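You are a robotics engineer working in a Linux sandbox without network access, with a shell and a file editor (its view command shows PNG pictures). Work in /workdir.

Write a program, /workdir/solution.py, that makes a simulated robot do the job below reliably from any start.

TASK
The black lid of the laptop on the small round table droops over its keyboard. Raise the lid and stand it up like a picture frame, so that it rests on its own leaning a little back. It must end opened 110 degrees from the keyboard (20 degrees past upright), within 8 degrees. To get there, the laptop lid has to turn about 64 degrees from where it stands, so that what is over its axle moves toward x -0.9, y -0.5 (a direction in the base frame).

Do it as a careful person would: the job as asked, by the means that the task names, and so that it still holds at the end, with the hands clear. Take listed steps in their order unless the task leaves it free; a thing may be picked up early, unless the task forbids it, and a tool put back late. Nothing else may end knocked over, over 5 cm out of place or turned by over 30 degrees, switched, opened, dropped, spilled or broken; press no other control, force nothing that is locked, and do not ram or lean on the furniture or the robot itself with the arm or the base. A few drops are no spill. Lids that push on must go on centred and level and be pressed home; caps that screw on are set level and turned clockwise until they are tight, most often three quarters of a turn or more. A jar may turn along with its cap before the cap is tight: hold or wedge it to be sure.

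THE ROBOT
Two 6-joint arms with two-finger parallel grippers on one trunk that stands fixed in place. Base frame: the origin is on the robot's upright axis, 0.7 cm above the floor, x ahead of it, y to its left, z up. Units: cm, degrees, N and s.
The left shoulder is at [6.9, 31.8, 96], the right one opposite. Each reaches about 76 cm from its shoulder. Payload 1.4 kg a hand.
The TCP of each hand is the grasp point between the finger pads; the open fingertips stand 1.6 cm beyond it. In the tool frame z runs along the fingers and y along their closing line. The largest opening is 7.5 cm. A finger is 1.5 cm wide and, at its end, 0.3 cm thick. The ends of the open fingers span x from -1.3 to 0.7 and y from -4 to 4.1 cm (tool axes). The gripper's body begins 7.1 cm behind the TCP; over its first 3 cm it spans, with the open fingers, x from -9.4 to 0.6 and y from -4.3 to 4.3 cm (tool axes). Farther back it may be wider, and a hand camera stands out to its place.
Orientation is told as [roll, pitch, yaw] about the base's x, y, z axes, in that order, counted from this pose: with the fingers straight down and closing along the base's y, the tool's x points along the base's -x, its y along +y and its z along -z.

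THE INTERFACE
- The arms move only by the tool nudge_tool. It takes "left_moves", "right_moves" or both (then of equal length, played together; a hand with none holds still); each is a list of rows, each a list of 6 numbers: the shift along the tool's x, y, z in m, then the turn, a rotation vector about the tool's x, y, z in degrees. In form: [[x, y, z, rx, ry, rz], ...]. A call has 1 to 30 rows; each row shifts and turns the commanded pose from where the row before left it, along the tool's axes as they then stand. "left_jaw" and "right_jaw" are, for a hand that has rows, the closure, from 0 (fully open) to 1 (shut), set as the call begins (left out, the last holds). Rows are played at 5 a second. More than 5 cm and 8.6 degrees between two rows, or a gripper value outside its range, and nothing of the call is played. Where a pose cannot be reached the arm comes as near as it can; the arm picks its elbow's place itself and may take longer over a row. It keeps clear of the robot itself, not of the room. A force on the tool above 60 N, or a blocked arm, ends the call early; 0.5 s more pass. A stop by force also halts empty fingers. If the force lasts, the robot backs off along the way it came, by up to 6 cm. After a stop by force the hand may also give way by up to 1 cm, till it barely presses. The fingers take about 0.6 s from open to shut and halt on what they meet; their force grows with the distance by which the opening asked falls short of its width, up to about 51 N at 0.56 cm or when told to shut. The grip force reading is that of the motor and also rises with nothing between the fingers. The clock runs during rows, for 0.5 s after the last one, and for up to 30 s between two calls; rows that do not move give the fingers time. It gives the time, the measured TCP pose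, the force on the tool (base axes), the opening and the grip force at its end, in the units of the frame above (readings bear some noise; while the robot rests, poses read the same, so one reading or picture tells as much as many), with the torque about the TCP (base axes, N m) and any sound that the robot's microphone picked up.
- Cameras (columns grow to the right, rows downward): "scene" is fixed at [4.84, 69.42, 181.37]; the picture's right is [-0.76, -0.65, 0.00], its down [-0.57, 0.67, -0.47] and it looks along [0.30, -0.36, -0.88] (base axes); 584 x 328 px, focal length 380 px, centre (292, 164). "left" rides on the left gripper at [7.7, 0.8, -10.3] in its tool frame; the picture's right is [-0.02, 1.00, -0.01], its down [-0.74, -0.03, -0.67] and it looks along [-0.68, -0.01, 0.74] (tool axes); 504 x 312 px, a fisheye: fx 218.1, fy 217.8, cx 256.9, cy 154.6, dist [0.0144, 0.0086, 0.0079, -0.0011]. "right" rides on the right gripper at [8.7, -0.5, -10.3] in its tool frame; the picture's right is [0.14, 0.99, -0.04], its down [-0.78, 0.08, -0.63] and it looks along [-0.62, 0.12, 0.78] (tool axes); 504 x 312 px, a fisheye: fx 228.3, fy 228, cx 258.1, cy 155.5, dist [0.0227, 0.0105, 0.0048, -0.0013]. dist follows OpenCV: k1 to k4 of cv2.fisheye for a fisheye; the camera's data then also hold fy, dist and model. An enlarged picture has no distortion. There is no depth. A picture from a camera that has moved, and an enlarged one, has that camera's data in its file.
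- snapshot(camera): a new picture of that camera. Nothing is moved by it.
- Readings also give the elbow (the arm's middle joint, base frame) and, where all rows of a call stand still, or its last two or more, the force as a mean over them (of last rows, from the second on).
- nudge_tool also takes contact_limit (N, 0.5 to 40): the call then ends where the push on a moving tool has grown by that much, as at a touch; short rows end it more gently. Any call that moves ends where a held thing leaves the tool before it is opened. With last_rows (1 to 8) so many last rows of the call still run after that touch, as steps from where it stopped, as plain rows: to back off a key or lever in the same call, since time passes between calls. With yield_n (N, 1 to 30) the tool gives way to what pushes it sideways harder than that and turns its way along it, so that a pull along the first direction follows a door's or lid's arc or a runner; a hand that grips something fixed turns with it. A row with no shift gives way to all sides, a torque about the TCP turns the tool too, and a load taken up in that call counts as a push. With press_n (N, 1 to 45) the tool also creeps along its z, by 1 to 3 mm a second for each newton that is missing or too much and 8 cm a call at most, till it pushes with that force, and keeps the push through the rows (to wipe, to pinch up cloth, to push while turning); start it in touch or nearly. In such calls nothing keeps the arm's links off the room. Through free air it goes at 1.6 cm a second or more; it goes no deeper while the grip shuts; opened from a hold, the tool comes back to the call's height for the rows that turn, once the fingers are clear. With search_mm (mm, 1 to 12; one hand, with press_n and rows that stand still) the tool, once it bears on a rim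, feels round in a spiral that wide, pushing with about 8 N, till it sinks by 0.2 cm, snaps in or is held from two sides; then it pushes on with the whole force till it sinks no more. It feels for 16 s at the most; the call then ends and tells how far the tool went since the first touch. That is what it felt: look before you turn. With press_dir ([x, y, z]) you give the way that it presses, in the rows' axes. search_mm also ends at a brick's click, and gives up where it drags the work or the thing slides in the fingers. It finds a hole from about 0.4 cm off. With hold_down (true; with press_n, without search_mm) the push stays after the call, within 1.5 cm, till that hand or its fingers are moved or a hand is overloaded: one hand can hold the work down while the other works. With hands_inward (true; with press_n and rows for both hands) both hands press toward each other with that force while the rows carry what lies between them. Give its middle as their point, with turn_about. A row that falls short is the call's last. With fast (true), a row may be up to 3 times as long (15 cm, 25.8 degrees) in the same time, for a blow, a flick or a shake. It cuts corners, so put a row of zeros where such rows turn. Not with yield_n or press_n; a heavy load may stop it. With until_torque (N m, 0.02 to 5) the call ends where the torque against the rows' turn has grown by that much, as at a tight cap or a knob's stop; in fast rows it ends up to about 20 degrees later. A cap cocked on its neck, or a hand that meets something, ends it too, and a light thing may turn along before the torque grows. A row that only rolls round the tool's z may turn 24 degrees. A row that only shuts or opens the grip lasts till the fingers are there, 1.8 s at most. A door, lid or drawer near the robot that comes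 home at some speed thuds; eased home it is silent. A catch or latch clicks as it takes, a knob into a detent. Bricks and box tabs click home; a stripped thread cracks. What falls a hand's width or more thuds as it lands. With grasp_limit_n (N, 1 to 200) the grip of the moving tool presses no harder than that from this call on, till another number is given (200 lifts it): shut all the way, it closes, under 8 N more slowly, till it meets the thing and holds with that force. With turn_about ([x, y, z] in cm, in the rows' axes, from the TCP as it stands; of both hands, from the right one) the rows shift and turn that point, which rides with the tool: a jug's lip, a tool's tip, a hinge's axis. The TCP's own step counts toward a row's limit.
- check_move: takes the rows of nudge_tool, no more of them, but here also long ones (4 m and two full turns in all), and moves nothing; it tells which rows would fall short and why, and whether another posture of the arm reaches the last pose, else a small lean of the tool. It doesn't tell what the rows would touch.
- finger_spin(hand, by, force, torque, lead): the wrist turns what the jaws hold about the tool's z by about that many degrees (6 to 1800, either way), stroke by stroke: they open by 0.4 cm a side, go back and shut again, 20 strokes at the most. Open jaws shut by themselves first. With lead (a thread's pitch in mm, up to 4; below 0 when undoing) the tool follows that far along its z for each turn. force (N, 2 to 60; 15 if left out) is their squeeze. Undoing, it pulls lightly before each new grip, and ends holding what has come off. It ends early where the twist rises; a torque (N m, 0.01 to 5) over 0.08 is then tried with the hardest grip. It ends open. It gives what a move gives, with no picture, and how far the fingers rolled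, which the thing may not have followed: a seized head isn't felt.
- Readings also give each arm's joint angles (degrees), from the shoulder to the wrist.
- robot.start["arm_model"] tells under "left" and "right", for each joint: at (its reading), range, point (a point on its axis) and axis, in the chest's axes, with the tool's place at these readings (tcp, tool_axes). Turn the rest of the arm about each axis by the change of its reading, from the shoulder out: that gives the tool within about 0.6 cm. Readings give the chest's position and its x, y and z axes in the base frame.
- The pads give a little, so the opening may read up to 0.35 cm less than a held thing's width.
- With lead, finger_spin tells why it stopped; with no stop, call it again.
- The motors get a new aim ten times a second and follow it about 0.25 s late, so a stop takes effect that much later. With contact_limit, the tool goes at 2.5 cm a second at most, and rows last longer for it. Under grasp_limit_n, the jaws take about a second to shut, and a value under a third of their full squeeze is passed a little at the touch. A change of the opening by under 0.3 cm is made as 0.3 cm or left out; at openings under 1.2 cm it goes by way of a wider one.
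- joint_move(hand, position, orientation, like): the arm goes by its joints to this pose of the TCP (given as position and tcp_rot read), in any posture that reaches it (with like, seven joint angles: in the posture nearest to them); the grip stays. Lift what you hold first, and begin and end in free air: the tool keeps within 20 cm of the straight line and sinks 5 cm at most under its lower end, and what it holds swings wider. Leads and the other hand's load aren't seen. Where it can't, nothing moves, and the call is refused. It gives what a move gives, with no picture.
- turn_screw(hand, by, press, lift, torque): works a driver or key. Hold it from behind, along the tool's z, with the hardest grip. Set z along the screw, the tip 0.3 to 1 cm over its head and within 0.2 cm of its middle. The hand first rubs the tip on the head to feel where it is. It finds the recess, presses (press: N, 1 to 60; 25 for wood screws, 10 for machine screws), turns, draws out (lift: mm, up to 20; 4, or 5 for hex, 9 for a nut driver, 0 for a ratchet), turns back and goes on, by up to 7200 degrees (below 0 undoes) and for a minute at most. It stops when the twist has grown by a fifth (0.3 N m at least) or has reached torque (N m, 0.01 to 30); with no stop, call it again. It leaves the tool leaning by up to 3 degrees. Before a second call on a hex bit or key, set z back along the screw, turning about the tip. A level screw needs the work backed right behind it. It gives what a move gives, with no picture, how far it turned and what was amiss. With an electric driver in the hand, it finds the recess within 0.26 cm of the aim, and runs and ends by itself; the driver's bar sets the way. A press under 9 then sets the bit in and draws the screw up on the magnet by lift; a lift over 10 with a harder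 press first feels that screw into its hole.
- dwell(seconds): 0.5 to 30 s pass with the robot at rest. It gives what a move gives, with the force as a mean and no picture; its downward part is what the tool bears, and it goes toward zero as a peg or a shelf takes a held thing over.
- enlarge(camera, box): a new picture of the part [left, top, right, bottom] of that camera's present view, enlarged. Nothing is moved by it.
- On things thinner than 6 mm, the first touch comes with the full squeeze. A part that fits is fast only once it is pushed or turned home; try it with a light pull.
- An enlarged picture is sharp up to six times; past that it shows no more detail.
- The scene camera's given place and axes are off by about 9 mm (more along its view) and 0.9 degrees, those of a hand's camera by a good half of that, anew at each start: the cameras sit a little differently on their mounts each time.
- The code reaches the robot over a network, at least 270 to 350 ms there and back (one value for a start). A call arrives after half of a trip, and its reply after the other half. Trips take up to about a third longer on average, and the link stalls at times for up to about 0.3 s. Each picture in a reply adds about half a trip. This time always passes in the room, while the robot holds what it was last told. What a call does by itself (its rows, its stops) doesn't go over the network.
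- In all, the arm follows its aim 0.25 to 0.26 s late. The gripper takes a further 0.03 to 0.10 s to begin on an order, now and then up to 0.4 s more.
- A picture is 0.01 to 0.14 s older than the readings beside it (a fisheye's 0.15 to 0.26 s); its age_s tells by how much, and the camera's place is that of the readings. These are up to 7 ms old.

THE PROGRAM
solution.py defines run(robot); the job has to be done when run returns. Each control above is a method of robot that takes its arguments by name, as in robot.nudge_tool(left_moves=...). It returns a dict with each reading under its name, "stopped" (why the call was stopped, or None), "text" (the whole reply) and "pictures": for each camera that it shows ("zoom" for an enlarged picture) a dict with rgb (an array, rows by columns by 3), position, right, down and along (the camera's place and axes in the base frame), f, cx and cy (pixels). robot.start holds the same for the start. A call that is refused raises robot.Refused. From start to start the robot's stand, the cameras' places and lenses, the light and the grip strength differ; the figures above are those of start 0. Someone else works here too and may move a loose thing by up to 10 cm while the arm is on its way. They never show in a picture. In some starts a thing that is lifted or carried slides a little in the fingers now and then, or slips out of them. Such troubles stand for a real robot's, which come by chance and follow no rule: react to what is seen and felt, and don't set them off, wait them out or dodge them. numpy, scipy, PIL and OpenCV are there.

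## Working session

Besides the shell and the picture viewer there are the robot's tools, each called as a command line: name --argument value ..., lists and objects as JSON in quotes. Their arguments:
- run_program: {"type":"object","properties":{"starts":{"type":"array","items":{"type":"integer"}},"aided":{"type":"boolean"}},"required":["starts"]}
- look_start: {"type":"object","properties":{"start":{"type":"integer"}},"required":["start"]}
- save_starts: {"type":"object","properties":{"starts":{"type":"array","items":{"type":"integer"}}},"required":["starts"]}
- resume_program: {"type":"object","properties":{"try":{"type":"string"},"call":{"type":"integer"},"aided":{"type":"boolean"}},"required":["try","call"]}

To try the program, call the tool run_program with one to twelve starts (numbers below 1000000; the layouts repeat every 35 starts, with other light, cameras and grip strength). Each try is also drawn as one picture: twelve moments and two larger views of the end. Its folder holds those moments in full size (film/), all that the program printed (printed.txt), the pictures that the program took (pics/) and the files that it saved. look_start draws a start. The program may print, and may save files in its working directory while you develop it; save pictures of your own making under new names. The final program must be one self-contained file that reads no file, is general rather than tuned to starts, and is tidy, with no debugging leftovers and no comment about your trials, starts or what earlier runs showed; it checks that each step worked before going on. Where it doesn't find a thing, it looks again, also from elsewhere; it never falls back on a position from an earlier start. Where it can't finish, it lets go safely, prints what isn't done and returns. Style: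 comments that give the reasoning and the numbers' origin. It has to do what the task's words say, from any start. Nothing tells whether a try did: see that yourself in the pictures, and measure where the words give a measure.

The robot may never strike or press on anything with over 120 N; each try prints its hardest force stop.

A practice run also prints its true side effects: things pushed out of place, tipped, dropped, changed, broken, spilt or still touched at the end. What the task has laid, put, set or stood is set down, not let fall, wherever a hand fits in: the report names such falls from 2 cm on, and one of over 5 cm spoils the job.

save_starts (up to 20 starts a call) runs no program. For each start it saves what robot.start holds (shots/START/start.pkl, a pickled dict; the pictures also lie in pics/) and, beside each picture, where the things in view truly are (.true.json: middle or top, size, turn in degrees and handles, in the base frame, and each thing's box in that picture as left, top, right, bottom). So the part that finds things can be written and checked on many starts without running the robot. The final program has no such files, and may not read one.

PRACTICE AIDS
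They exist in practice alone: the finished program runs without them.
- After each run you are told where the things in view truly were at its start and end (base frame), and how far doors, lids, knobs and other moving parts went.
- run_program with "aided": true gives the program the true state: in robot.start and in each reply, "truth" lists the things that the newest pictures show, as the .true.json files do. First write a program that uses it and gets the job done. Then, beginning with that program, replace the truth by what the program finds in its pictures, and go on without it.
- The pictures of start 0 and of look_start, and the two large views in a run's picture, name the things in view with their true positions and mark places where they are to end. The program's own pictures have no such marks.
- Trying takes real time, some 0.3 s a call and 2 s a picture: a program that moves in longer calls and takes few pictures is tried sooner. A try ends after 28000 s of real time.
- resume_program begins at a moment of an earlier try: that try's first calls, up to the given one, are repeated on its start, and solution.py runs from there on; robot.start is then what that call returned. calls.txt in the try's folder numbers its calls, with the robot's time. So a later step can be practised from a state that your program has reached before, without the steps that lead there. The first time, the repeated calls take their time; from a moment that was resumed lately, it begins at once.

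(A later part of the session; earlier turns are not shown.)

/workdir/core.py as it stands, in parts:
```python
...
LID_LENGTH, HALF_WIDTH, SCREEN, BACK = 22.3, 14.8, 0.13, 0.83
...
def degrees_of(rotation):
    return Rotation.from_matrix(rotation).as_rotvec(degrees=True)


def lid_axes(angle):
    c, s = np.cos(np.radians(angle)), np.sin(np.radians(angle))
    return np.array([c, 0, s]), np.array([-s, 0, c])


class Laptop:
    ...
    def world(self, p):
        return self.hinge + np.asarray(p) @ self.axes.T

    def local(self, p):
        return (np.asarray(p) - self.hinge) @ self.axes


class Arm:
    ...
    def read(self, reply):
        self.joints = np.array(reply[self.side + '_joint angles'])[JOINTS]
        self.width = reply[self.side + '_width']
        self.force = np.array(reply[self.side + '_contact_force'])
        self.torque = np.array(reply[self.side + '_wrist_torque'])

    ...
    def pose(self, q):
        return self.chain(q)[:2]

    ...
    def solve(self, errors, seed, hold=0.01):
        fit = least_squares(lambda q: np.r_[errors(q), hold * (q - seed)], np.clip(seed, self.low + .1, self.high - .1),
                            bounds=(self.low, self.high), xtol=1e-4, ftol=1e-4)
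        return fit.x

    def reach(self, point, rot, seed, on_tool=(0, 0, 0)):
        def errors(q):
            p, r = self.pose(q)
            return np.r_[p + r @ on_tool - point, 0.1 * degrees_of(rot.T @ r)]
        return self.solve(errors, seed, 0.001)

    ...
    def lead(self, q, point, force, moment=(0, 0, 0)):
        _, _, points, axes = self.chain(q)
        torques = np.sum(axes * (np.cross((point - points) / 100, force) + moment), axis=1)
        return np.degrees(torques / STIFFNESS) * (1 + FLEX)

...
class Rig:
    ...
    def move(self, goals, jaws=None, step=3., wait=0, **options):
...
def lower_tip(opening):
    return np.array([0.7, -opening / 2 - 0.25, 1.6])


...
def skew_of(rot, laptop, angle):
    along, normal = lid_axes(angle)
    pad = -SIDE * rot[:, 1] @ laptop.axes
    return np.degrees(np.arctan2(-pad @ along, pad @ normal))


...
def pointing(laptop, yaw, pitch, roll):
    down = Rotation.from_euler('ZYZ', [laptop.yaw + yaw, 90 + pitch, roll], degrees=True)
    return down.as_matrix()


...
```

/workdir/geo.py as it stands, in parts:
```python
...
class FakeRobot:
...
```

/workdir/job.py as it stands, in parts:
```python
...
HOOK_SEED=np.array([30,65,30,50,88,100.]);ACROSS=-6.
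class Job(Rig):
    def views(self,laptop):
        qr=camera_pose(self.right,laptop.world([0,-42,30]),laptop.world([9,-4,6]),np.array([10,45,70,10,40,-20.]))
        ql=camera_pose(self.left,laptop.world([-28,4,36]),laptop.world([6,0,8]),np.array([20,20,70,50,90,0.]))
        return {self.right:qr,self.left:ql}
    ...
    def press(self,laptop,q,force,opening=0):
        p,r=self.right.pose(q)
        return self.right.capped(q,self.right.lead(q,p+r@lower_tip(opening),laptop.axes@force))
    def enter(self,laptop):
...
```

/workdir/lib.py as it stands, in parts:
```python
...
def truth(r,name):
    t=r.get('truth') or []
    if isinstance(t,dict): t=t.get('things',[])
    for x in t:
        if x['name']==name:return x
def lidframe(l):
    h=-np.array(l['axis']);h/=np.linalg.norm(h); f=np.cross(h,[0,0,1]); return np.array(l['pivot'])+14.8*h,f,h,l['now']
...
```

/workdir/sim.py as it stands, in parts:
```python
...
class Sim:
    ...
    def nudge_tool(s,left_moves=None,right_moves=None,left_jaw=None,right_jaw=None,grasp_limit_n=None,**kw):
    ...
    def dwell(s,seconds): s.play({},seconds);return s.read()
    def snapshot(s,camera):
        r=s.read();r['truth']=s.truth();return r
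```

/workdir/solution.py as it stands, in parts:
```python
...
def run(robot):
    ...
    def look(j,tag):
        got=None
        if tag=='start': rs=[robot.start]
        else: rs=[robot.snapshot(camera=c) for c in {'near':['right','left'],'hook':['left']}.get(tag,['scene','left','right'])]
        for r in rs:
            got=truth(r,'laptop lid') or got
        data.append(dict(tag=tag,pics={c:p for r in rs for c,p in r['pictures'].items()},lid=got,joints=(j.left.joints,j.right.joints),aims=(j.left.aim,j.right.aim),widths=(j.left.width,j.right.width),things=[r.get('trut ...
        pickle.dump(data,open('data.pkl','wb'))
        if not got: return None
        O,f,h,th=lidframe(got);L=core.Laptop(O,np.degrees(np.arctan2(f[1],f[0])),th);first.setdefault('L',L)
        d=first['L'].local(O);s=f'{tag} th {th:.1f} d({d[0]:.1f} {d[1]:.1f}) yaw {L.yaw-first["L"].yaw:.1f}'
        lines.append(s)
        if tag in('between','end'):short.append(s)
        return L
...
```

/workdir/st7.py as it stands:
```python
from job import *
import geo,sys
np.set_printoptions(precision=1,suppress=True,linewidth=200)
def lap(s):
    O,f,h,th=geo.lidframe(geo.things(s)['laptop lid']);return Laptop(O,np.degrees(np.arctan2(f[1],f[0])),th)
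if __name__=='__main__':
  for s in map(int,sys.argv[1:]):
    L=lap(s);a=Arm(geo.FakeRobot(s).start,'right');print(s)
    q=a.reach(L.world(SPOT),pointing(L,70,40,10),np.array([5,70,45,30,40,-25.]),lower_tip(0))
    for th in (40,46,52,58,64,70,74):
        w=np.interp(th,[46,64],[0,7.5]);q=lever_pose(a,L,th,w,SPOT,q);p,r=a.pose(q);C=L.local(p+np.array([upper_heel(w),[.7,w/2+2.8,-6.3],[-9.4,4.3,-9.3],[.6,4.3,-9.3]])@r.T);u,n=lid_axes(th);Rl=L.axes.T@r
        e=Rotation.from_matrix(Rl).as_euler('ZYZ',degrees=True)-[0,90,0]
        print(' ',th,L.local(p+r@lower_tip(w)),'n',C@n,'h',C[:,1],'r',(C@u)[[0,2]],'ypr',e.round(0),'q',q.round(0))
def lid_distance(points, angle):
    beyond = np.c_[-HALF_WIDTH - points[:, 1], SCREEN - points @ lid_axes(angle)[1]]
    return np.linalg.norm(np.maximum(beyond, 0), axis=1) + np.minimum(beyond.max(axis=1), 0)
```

```bash
cd /workdir && cat runs/022_start3/log.txt | tail -22; tail -5 runs/022_start3/calls.txt | cut -c1-900; echo; cat runs/022_start12/log.txt | tail -14;  tail -2 runs/022_start12/calls.txt | cut -c1-900
```

```text
lever s 400 heave 4 lag -0 f -1 h 2 z -4 tf 1 th 0 H 58 w0.0 4.0 F [-2.  0.  4.] [ 8. -0. 10.]
lever s 420 heave 4 lag -1 f -2 h 2 z -3 tf 2 th -0 H 60 w0.0 4.7 F [-1.  1.  4.] [ 5. -1. 11.]
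lever s 440 heave 3 lag -0 f -2 h 0 z -4 tf 2 th -0 H 62 w0.0 5.4 F [-2.  1.  5.] [ 4. -0. 11.]
lever s 460 heave 3 lag 2 f 2 h -1 z -4 tf 2 th -0 H 64 w0.0 6.0 F [-2.  1.  4.] [ 7. -1. 11.]
lever s 480 heave 4 lag 8 f 9 h -5 z -4 tf 2 th -0 H 66 w0.0 6.7 F [-2.  1.  4.] [-1. -1. 12.]
lever s 500 heave 6 lag 11 f 15 h -9 z -3 tf 2 th 0 H 69 w0.0 7.4 F [-2.  1.  4.] [ 4. -3. 11.]
lever s 500 heave 9 lag 7 f 11 h -6 z -4 tf 2 th 1 H 69 w0.0 7.4 F [-1.  1.  2.] [ 9. -3. 11.]
lever s 520 heave 11 lag 9 f 9 h -6 z -5 tf 2 th 1 H 70 w0.0 7.4 F [-4.  1.  2.] [14. -4. 10.]
lever s 520 heave 14 lag 9 f 9 h -5 z -5 tf 2 th 1 H 70 w0.0 7.4 F [-8.  2.  3.] [11. -4. 11.]
lever s 520 heave 17 lag 9 f 9 h -6 z -5 tf 2 th 1 H 70 w0.0 7.3 F [-12.   4.   4.] [ 8. -4. 11.]
lever s 520 heave 20 lag 9 f 9 h -6 z -4 tf 2 th 2 H 70 w0.0 7.3 F [-14.   7.   3.] [15. -6. 12.]
lever s 520 heave 22 lag 6 f 5 h -4 z -5 tf 2 th 2 H 70 w0.0 7.3 F [-14.   6.   4.] [19. -6. 11.]
lever s 540 heave 24 lag -2 f -11 h 2 z -4 tf 2 th 2 H 71 w0.0 7.3 F [-17.   6.   3.] [20. -6. 14.]
lever s 560 heave 24 lag -2 f -14 h 6 z -3 tf 3 th 2 H 72 w0.0 7.3 F [-19.   6.   4.] [17. -5. 14.]
lever s 580 heave 23 lag -3 f -13 h 8 z -0 tf 3 th 2 H 73 w0.0 7.3 F [-16.   7.   3.] [15. -5. 15.]
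lever s 600 heave 22 lag -0 f -10 h 5 z -1 tf 4 th 2 H 74 w0.0 7.3 F [-16.   6.   2.] [17. -3. 14.]
between th 66.5 d(-0.7 0.2) yaw -1.1
levered  w0.0 0.0 F [ 1. -0. -1.] [1. 0. 2.]
hook th 66.5 d(-0.7 0.2) yaw -1.1
straddle skew 57 depth 30 est 65 w7.5 0.0 F [-8.  5.  0.] [-3.  2. 25.]
pull lead 3 j4 59 skew 54 inward 2 force 7 est 67 r 226 w7.5 0.0 F [ 9. -6.  1.] [ 2.  0. 27.]
pull lead 8 j4 67 skew 53 inward 5 force 11 est 70 r 231 w7.5 0.0 F [10. -4.  2.] [-2.  0. 28.]
50 80.5 s nudge_tool
51 82.3 s nudge_tool
52 83.9 s nudge_tool
53 85.7 s nudge_tool
54 87.6 s nudge_tool

lever s 440 heave 3 lag 0 f -1 h 2 z -3 tf 1 th -0 H 60 w0.0 5.4 F [-7.  3.  8.] [ 3.  0. 11.]
lever s 460 heave 3 lag -1 f -2 h 2 z -3 tf 1 th -0 H 62 w0.0 6.1 F [-8.  3.  8.] [ 2.  1. 11.]
lever s 480 heave 3 lag 2 f 2 h -0 z -2 tf 1 th -0 H 64 w0.0 6.8 F [-8.  4. 10.] [ 2.  1. 11.]
lever s 500 heave 4 lag 8 f 9 h -7 z -2 tf 1 th -0 H 67 w0.0 7.4 F [-8.  3.  8.] [-1.  1. 11.]
lever s 500 heave 6 lag 7 f 10 h -4 z -1 tf 2 th 0 H 67 w0.0 7.4 F [-10.   3.   9.] [ 2.  1. 11.]
lever s 520 heave 8 lag 10 f 11 h -7 z -1 tf 2 th 0 H 68 w0.0 7.4 F [-7.  1.  8.] [ 9. -0. 10.]
lever s 520 heave 11 lag 11 f 12 h -6 z -1 tf 2 th 1 H 68 w0.0 7.3 F [-12.   3.   7.] [10. -1. 11.]
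lever s 520 heave 14 lag 10 f 11 h -7 z -1 tf 2 th 1 H 68 w0.0 7.3 F [-16.   5.   8.] [11. -2. 10.]
lever s 520 heave 17 lag 11 f 9 h -7 z -4 tf 2 th 1 H 68 w0.0 7.3 F [-16.   5.   8.] [14. -2. 11.]
lever s 520 heave 20 lag 9 f 9 h -6 z -2 tf 2 th 2 H 68 w0.0 7.3 F [-21.   7.   9.] [13. -3. 10.]
lever s 520 heave 23 lag 9 f 9 h -6 z -2 tf 2 th 2 H 68 w0.0 7.3 F [-26.  10.   8.] [15. -4. 11.]
lever s 520 heave 26 lag 8 f 9 h -5 z -2 tf 2 th 2 H 68 w0.0 7.3 F [-28.   8.   9.] [13. -5. 10.]
lever s 520 heave 28 lag 5 f 9 h -2 z 1 tf 2 th 3 H 68 w0.0 7.2 F [-32.   9.   8.] [ 8. -7. 12.]
lever s 540 heave 30 lag 2 f 7 h 2 z 4 tf 2 th 3 H 69 w0.0 7.2 F [-30.   8.   8.] [14. -6. 12.]
38 58.1 s nudge_tool
39 59.9 s nudge_tool
```

```bash
cd /workdir && cat runs/022_start16/log.txt | cut -c1-150; grep -l -i blocked runs/*/printed.txt runs/*/calls.txt
```

```text
start th 61.0 d(0.0 0.0) yaw 0.0
views th 61.0 d(0.0 0.0) yaw 0.0
near th 61.0 d(0.0 0.0) yaw 0.0
seated z -0 f 140 w0.0 0.0 F [-7.  5.  7.] [ 2. -1. 10.]
lever s 200 heave 0 lag -0 f -0 h -3 z 1 tf 0 th 0 H 42 w0.0 0.0 F [-6.  4.  7.] [-4. -1. 13.]
lever s 220 heave 0 lag 0 f -2 h 0 z 0 tf 0 th 0 H 43 w0.0 0.0 F [-5.  3.  7.] [-2. -0. 13.]
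lever s 240 heave 0 lag 0 f 1 h 1 z 1 tf 0 th 0 H 44 w0.0 0.0 F [-6.  3.  6.] [ 6.  1. 10.]
lever s 260 heave 0 lag -0 f 0 h 1 z 1 tf 0 th 0 H 45 w0.0 0.0 F [-5.  2.  6.] [-1. -1. 12.]
lever s 280 heave 0 lag 0 f -0 h -0 z 2 tf 0 th 0 H 46 w0.0 0.0 F [-5.  2.  8.] [-1. -0. 12.]
lever s 300 heave 0 lag -1 f -1 h 0 z 2 tf 0 th 0 H 47 w0.0 0.0 F [-5.  4.  6.] [-6. -2. 13.]
lever s 320 heave 0 lag 1 f 2 h -2 z 1 tf 0 th 0 H 48 w0.0 0.8 F [-5.  3.  7.] [-1. -1. 12.]
lever s 340 heave 0 lag 2 f 3 h 0 z 1 tf 0 th 0 H 49 w0.0 1.6 F [-6.  4.  7.] [ 4.  0. 11.]
lever s 360 heave 1 lag -0 f -0 h 1 z 2 tf 0 th 0 H 51 w0.0 2.3 F [-6.  4.  6.] [-1. -0. 11.]
lever s 380 heave 1 lag 0 f 1 h 1 z 1 tf -0 th 0 H 52 w0.0 3.2 F [-7.  3.  7.] [-3. -0. 12.]
lever s 400 heave 1 lag 0 f -0 h 0 z 1 tf -0 th 0 H 54 w0.0 4.0 F [-5.  3.  7.] [-2. -0. 12.]
lever s 420 heave 1 lag -0 f 1 h 2 z 2 tf -0 th 0 H 56 w0.0 4.7 F [-5.  3.  6.] [ 2. -0. 11.]
lever s 440 heave 1 lag -0 f -1 h 1 z 2 tf -0 th -0 H 59 w0.0 5.4 F [-6.  3.  6.] [-3.  0. 12.]
lever s 460 heave 1 lag -1 f 0 h 1 z 3 tf -0 th -0 H 61 w0.0 6.1 F [-6.  2.  7.] [-3. -1. 12.]
lever s 480 heave 0 lag 2 f 3 h -1 z 3 tf -0 th -0 H 63 w0.0 6.7 F [-5.  4.  7.] [ 1.  1. 13.]
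lever s 500 heave 1 lag 8 f 10 h -6 z 3 tf -0 th -0 H 66 w0.0 7.5 F [-5.  3.  6.] [-2.  0. 12.]
lever s 500 heave 3 lag 9 f 11 h -7 z 2 tf -0 th 0 H 66 w0.0 7.4 F [-6.  3.  6.] [ 6.  0. 11.]
lever s 500 heave 6 lag 8 f 11 h -6 z 3 tf -0 th 1 H 66 w0.0 7.4 F [-4.  1.  6.] [ 8. -0. 11.]
lever s 500 heave 9 lag 8 f 10 h -6 z 4 tf -0 th 1 H 66 w0.0 7.4 F [-8.  2.  7.] [ 2. -2. 12.]
lever s 520 heave 11 lag 11 f 10 h -6 z 2 tf -0 th 1 H 67 w0.0 7.3 F [-9.  2.  6.] [10. -2. 10.]
lever s 520 heave 14 lag 11 f 11 h -6 z 3 tf 0 th 1 H 67 w0.0 7.3 F [-9. -1.  6.] [ 9. -3. 11.]
lever s 520 heave 17 lag 9 f 8 h -6 z 2 tf 0 th 2 H 67 w0.0 7.3 F [-13.   2.   5.] [12. -3. 11.]
lever s 520 heave 20 lag 9 f 9 h -5 z 2 tf 0 th 2 H 67 w0.0 7.3 F [-20.   7.   6.] [11. -4. 12.]
lever s 520 heave 22 lag 6 f 8 h -3 z 5 tf 1 th 2 H 67 w0.0 7.3 F [-22.   4.   6.] [12. -5. 12.]
lever s 540 heave 24 lag 1 f 1 h 3 z 7 tf 1 th 2 H 68 w0.0 7.3 F [-25.   7.   6.] [ 8. -7. 14.]
lever s 560 heave 25 lag -0 f 1 h 4 z 11 tf 1 th 2 H 69 w0.0 7.3 F [-24.   6.   6.] [12. -6. 16.]
lever s 580 heave 25 lag -1 f -0 h 5 z 14 tf 1 th 2 H 70 w0.0 7.3 F [-26.   6.   6.] [ 9. -6. 15.]
lever s 600 heave 24 lag -3 f -3 h 7 z 16 tf 1 th 2 H 71 w0.0 7.3 F [-25.   7.   7.] [ 8. -5. 17.]
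between th 63.9 d(-0.2 0.3) yaw -0.6
levered  w0.0 0.0 F [ 3. -2.  1.] [ 5.  1. -2.]
hook th 63.9 d(-0.2 0.3) yaw -0.6
straddle skew 70 depth 20 est 65 w7.5 0.0 F [ 4. -2.  5.] [ 4. -1. 19.]
pull lead 5 j4 51 skew 66 inward 4 force 7 est 66 r 227 w7.5 0.0 F [ 8. -4. -0.] [ 2.  0. 22.]
pull lead 10 j4 62 skew 63 inward 8 force 14 est 67 r 225 w7.5 0.0 F [10. -0.  1.] [-5.  1. 24.]
pull lead 14 j4 71 skew 60 inward 11 force 13 est 71 r 221 w7.5 0.0 F [10.  2.  4.] [-3.  2. 24.]
pull lead 12 j4 73 skew 53 inward 8 force 19 est 72 r 219 w7.5 0.0 F [14. -2. -1.] [-4.  2. 25.]
pull lead 15 j4 80 skew 52 inward 10 force 20 est 75 r 219 w7.5 0.0 F [14.  1.  2.] [-2.  2. 24.]
pull lead 14 j4 80 skew 46 inward 7 force 21 est 79 r 217 w7.5 0.0 F [12.  1. -0.] [-1.  2. 24.]
pull lead 14 j4 80 skew 40 inward 5 force 22 est 82 r 221 w7.5 0.0 F [21. -3.  3.] [-2.  2. 25.]
pull lead 13 j4 79 skew 34 inward 2 force 21 est 87 r 224 w7.5 0.0 F [24. -5.  2.] [-3.  2. 25.]
pull lead 13 j4 65 skew 31 inward 0 force 21 est 92 r 228 w7.5 0.0 F [20. -5.  3.] [-2.  2. 25.]
pull lead 14 j4 50 skew 33 inward 1 force 20 est 97 r 233 w7.5 0.0 F [21. -6.  6.] [-1.  2. 25.]
pull lead 16 j4 38 skew 35 inward 2 force 20 est 101 r 234 w7.5 0.0 F [17. -6.  6.] [-2.  1. 25.]
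pull lead 18 j4 29 skew 35 inward 2 force 21 est 106 r 239 w7.5 0.0 F [17. -5.  9.] [-2.  2. 24.]
pull lead 19 j4 20 skew 34 inward 2 force 21 est 110 r 242 w7.5 0.0 F [16. -7. 11.] [-2.  3. 24.]
off  w7.5 0.0 F [ 4. -2.  0.] [2. 2. 1.]
between th 99.5 d(-5.5 -2.1) yaw 15.5
pulled  w7.5 0.0 F [-7.  6. -7.] [-4.  1.  4.]
hook th 99.5 d(-5.5 -2.1) yaw 15.5
straddle skew 60 depth 30 est 98 w7.5 0.0 F [-5.  4.  1.] [ 2.  2. 21.]
pull lead 4 j4 -30 skew 62 inward 3 force 7 est 101 r 229 w7.5 0.0 F [ 6. -3.  4.] [-0.  1. 24.]
pull lead 12 j4 -23 skew 61 inward 7 force 17 est 101 r 231 w7.5 0.0 F [14. -3. 10.] [-3.  1. 24.]
pull lead 20 j4 -15 skew 61 inward 13 force 20 est 103 r 232 w7.5 0.0 F [16. -1. 16.] [-3.  0. 23.]
pull lead 20 j4 -15 skew 59 inward 14 force 20 est 105 r 232 w7.5 0.0 F [13.  2. 18.] [-3.  1. 24.]
pull lead 20 j4 -17 skew 58 inward 13 force 19 est 108 r 233 w7.5 0.0 F [12.  3. 18.] [-3.  0. 24.]
pull lead 20 j4 -17 skew 56 inward 12 force 18 est 110 r 233 w7.5 0.0 F [11.  4. 18.] [-3.  2. 24.]
off  w7.5 0.0 F [ 3. -4. -2.] [-7.  1.  3.]
between th 107.8 d(-5.8 -2.2) yaw 16.1
pulled  w7.5 0.0 F [-4.  5. -6.] [-3.  2.  2.]
end th 107.8 d(-5.9 -2.2) yaw 16.1
end  w0.0 0.0 F [-1.  2. -1.] [-4.  2. -3.]
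runs/010_start3/printed.txt
runs/014_start3/printed.txt
runs/014_start8/printed.txt
runs/015_start8/printed.txt
runs/016_start8/printed.txt
runs/017_start3/printed.txt
runs/022_start10/printed.txt
runs/022_start12/printed.txt
runs/022_start3/printed.txt
```

```bash
cd /workdir && cat > exp4.py <<'EOF'
import sys; sys.path.insert(0,'/workdir')
import numpy as np, job, core
from core import *
from lib import truth, lidframe
np.set_printoptions(precision=1,suppress=True,linewidth=200)
def run(robot):
    O,f,h,th=lidframe(truth(robot.start,'laptop lid') or truth(robot.snapshot(camera='scene'),'laptop lid'));L=Laptop(O,np.degrees(np.arctan2(f[1],f[0])),th)
    j=job.Job(robot);j.look=lambda t:None;R=j.right
    j.move(j.views(L),{j.left:0,R:0})
    q,spot=j.enter(L)
    j.move({R:j.press(L,q,[0,0,-22])},step=1.5,wait=1)
    print('22',R.force,R.joints,R.aim)
    for n in (32,40,45,45):
        r=R.pose(R.aim)[1]
        rep=robot.nudge_tool(right_moves=[[0]*6]*12,press_n=n,press_dir=(r.T@[0,0,-1.]).tolist(),hold_down=True);R.read(rep)
        print(n,rep['time'],rep['stopped'],R.force,R.torque,R.joints,j.tip(L));
        t=rep['text'];print('  ',t[:t.find('time')][:400] if n==32 else '')
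        if rep['stopped']:print(t[:500]);break
    rep=robot.dwell(seconds=2);R.read(rep);print(R.force,R.joints)
EOF
cp exp4.py solution.py
```

```text
(no output)
```

run_program --starts '[16]' --aided true

```text
start 16: the program ran to its end; ended at 27 s after 12 calls; force stops 0; side effects: laptop is still touched; picture: runs/023_start16/film.png
truly, at the start (base frame, cm): laptop lid middle [63.4, -2.0, 84.5], turned to 61.0 degrees (shut 0.0, open 130.0); parts carton middle [55.9, 29.8, 78.0], turned 131.0 degrees; parts box lid middle [58.1, 19.6, 77.7], turned 104.0 degrees; small parts box middle [58.1, 19.6, 75.4], turned 104.0 degrees; small screwdriver middle [38.1, 11.0, 73.7], turned -33.0 degrees; small screwdriver middle [38.0, -2.8, 73.7], turned 144.0 degrees; adapter lead middle [65.8, -23.9, 73.3]; water bottle middle [75.8, 18.2, 86.6], turned 66.0 degrees; bottle cap middle [75.8, 18.2, 101.5], turned 66.0 degrees; usb cable middle [76.7, -14.4, 73.7]; laptop middle [69.8, -2.9, 73.8], turned 171.0 degrees
truly, at the end (base frame, cm): laptop lid middle [63.4, -2.0, 84.5], turned to 60.9 degrees (shut 0.0, open 130.0); laptop cable plug middle [65.0, -17.8, 73.8], turned 172.0 degrees; usb cable middle [76.7, -14.4, 73.7]; adapter lead middle [65.8, -23.9, 73.3]; laptop middle [69.8, -2.9, 73.8], turned 172.0 degrees; small screwdriver middle [38.0, -2.8, 73.7], turned 144.0 degrees; laptop power key middle [63.7, 10.4, 74.6], slid to -0.0 (shut 0.0, open 0.1); small screwdriver middle [38.1, 11.0, 73.7], turned -33.0 degrees; small parts box middle [58.1, 19.6, 75.4], turned 104.0 degrees; parts box lid middle [58.1, 19.6, 77.7], turned 104.0 degrees; water bottle middle [75.8, 18.2, 86.6], turned 66.0 degrees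; parts carton middle [55.9, 29.8, 78.0], turned 131.0 degrees; bottle cap middle [75.8, 18.2, 101.5], turned 66.0 degrees
truly, parts that move: laptop lid turns from 0 (shut) to 130 (open) degrees: 61 at the start, 60.9 to 61 on the way, 60.9 at the end; laptop power key slides from 0 (shut) to 1 (open) mm: -0 at the start, -0 to -0 on the way, -0 at the end
22 [ 2.9 -1.7 20.4] [ 0.1 93.9 24.8 10.6 44.7 38.9] [  0.6 103.9  30.1  24.7  56.7  33.6]
32 20.6 None [ 1.4 -3.9 25.1] [ 0.1 -0.2 -0.1] [ -0.3 100.5  12.4  16.4  41.7  39.5] [ 13.6 -11.4   0.1]
   
40 21.7 None [ 1.6 -3.2 26.4] [ 0.2 -0.1 -0.1] [ -0.3 101.1  11.5  16.6  41.4  39.6] [ 13.5 -11.3  -0. ]
   
45 22.8 None [ 1.  -3.6 24.7] [ 0.2 -0.2 -0.1] [ -0.4 101.3  11.5  16.3  41.3  39.8] [ 13.5 -11.4  -0.2]
   
45 23.9 None [ 0.1 -3.3 26. ] [ 0.2 -0.2 -0.1] [ -0.4 101.4  11.8  15.5  41.   39.8] [ 13.5 -11.4  -0.3]
   
[ 0.2 -4.3 25.4] [ -0.4 101.4  11.8  15.5  41.   39.8]
```

```bash
cd /workdir && cat > exp5.py <<'EOF'
import sys; sys.path.insert(0,'/workdir')
import numpy as np, aided, core
np.set_printoptions(precision=1,suppress=True,linewidth=200)
old=core.Rig.move
def move(self,goals,*a,**k):
    before={x.side:(x.aim.copy(),x.joints.copy()) for x in goals};nud=self.robot.nudge_tool;last={}
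    class P:
        def __getattr__(s,n): return getattr(rob,n)
        def nudge_tool(s,**kw): last['r']=rob.nudge_tool(**kw);last['k']=kw;return last['r']
    rob=self.robot;self.robot=P()
    try: old(self,goals,*a,**k)
    except core.Halted:
        for x,q in goals.items(): print(x.side,'aim0',before[x.side][0],'q0',before[x.side][1],'goal',q,'q',x.joints,'lead',x.pose(q)[0]-x.pose(before[x.side][1])[0],len(last['k'][x.side+'_moves']))
        print(last['r']['text'][:700]);raise
    finally: self.robot=rob
core.Rig.move=move
run=aided.run
EOF
cp exp5.py solution.py
```

```text
(no output)
```

run_program --starts '[3,12]' --aided true

```text
start 3: the program ran to its end; ended at 182 s after 109 calls; force stops 0; side effects: none; picture: runs/024_start3/film.png
truly, at the start (base frame, cm): laptop lid middle [58.7, -4.1, 85.5], turned to 60.4 degrees (shut 0.0, open 130.0); parts carton middle [57.6, 28.2, 78.8], turned 101.0 degrees; parts box lid middle [56.1, 18.8, 78.7], turned 89.0 degrees; adapter lead middle [58.3, -26.2, 74.3]; small parts box middle [56.1, 18.8, 76.4], turned 89.0 degrees; laptop cable plug middle [58.2, -20.1, 74.8], turned 164.0 degrees; usb adapter middle [62.6, -29.4, 71.1], turned 6.0 degrees; small screwdriver middle [34.7, -2.1, 74.8], turned 104.0 degrees; small screwdriver middle [27.8, 4.3, 74.8], turned -59.0 degrees; water bottle middle [71.2, 16.3, 87.6], turned 93.0 degrees; usb cable middle [69.6, -17.1, 74.9]; bottle cap middle [71.2, 16.3, 102.5], turned 93.0 degrees; laptop middle [64.9, -5.9, 74.8], turned 164.0 degrees
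truly, at the end (base frame, cm): laptop lid middle [56.5, -3.4, 86.1], turned to 68.7 degrees (shut 0.0, open 130.0); adapter lead middle [57.0, -25.9, 74.5]; laptop cable plug middle [57.0, -19.7, 74.8], turned 163.0 degrees; usb adapter middle [61.0, -29.9, 71.3], turned 11.0 degrees; small screwdriver middle [34.7, -2.1, 74.8], turned 104.0 degrees; small screwdriver middle [27.8, 4.3, 74.8], turned -59.0 degrees; bottle cap middle [71.2, 16.3, 102.5], turned 93.0 degrees; parts box lid middle [56.1, 18.8, 78.7], turned 89.0 degrees; usb cable middle [69.9, -18.1, 74.6]; small parts box middle [56.1, 18.8, 76.4], turned 89.0 degrees; laptop middle [64.0, -5.6, 74.8], turned 163.0 degrees; water bottle middle [71.2, 16.3, 87.6], turned 93.0 degrees; parts carton middle [57.6, 28.2, 78.8], turned 101.0 degrees
truly, parts that move: laptop lid turns from 0 (shut) to 130 (open) degrees: 60.4 at the start, 60.1 to 68.7 on the way, 68.7 at the end; laptop power key slides from 0 (shut) to 1 (open) mm: -0 at the start, -0 to -0 on the way, -0 at the end
F 7.0 between th 66.4 d(-0.9 0.2) yaw -1.1|between th 66.8 d(-0.9 0.2) yaw -1.1|between th 67.6 d(-0.9 0.2) yaw -1.1|between th 68.2 d(-0.9 0.2) yaw -1.1|end th 68.7 d(-0.9 0.2) yaw -1.1

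start 12: the program ran to its end; ended at 60 s after 39 calls; force stops 0; side effects: laptop is still touched; laptop lid is still touched; picture: runs/024_start12/film.png
truly, at the start (base frame, cm): laptop lid middle [63.2, -3.7, 85.3], turned to 62.1 degrees (shut 0.0, open 130.0); parts carton middle [60.1, 29.1, 78.1], turned 84.0 degrees; parts box lid middle [58.9, 18.2, 78.3], turned 109.0 degrees; small screwdriver middle [33.4, 11.7, 74.3], turned -48.0 degrees; small parts box middle [58.9, 18.2, 76.0], turned 109.0 degrees; adapter lead middle [65.4, -25.7, 74.0]; laptop cable plug middle [64.7, -19.7, 74.4], turned 170.0 degrees; small screwdriver middle [39.8, -2.2, 74.3], turned 116.0 degrees; water bottle middle [70.2, 20.7, 87.2], turned 85.0 degrees; bottle cap middle [70.2, 20.7, 102.1], turned 85.0 degrees; laptop middle [69.8, -4.8, 74.4], turned 170.0 degrees
truly, at the end (base frame, cm): laptop lid middle [63.1, -3.6, 85.3], turned to 62.6 degrees (shut 0.0, open 130.0); laptop cable plug middle [64.6, -19.6, 74.5], turned 170.0 degrees; adapter lead middle [65.4, -25.6, 74.0]; laptop middle [69.8, -4.8, 74.4], turned 170.0 degrees; usb cable middle [80.7, -15.2, 73.5]; usb adapter middle [69.7, -28.7, 70.4], turned 15.0 degrees; small screwdriver middle [39.8, -2.2, 74.3], turned 116.0 degrees; usb plug middle [89.6, 2.2, 74.0], turned 101.0 degrees; small parts box middle [58.9, 18.2, 76.0], turned 109.0 degrees; parts box lid middle [58.9, 18.2, 78.3], turned 109.0 degrees; small screwdriver middle [33.4, 11.7, 74.3], turned -48.0 degrees; water bottle middle [70.2, 20.7, 87.2], turned 85.0 degrees; parts carton middle [60.1, 29.1, 78.1], turned 84.0 degrees; bottle cap middle [70.2, 20.7, 102.1], turned 85.0 degrees
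truly, parts that move: laptop lid turns from 0 (shut) to 130 (open) degrees: 62.1 at the start, 61.9 to 62.6 on the way, 62.6 at the end
right aim0 [ 12.   91.9  30.2  65.3  39.3 -45.7] q0 [  6.1  84.8  21.6  41.7  48.3 -41.1] goal [ 12.   91.8  30.3  66.6  39.8 -47.9] q [  5.7  83.7  24.3  35.7  51.2 -40.7] lead [-17.8   4.6  -9.7] 2
left aim0 [ 40.   68.4  71.4 -32.1 108.7 -83.2] q0 [ 46.   68.6  75.5 -18.4 104.5 -80.1] goal [ 39.7  68.3  71.2 -32.8 108.9 -83.4] q [ 46.6  68.4  75.4 -17.  104.  -79.4] lead [7.9 4.  8.7] 2
time: 59.6
left_position: [55.54, -10.37, 75.38]
left_tcp_rot: [54.5, -0.3, -119.1]
left_contact_force: [-0.9, -3.0, 0.2]
left_wrist_torque: [-0.02, 0.12, -0.03]
left_width: 0.0
left_gripper_force: 39.2
left_joint angles: [46.6, 68.4, 0.0, 75.4, -17.0, 104.0, -79.4]
left_elbow: [24.21, 10.69, 105.7]
right_position: [68.72, -15.51, 77.25]
right_tcp_rot: [-0.4, -51.1, 59.8]
right_contact_force: [6.4, 1.3, -0.9]
right_wrist_torque: [-0.05, 0.83, -0.34]
right_width: 7.41
right_gripper_force: 0.0
right_joint angles: [5.7, 83.7, 0.0, 24.3, 35.7, 51.2, -40.7]
right_elbow: [34.08, -27.21, 98.91]
left joints allow a turn about the tool's z of: [30.0, -200.0]
right joints allow a turn about the tool's
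HALTED stopped in row 2 (right hand): the arm was blocked (hand on something outside); the commanded pose is now the measured one
F 0.0
```

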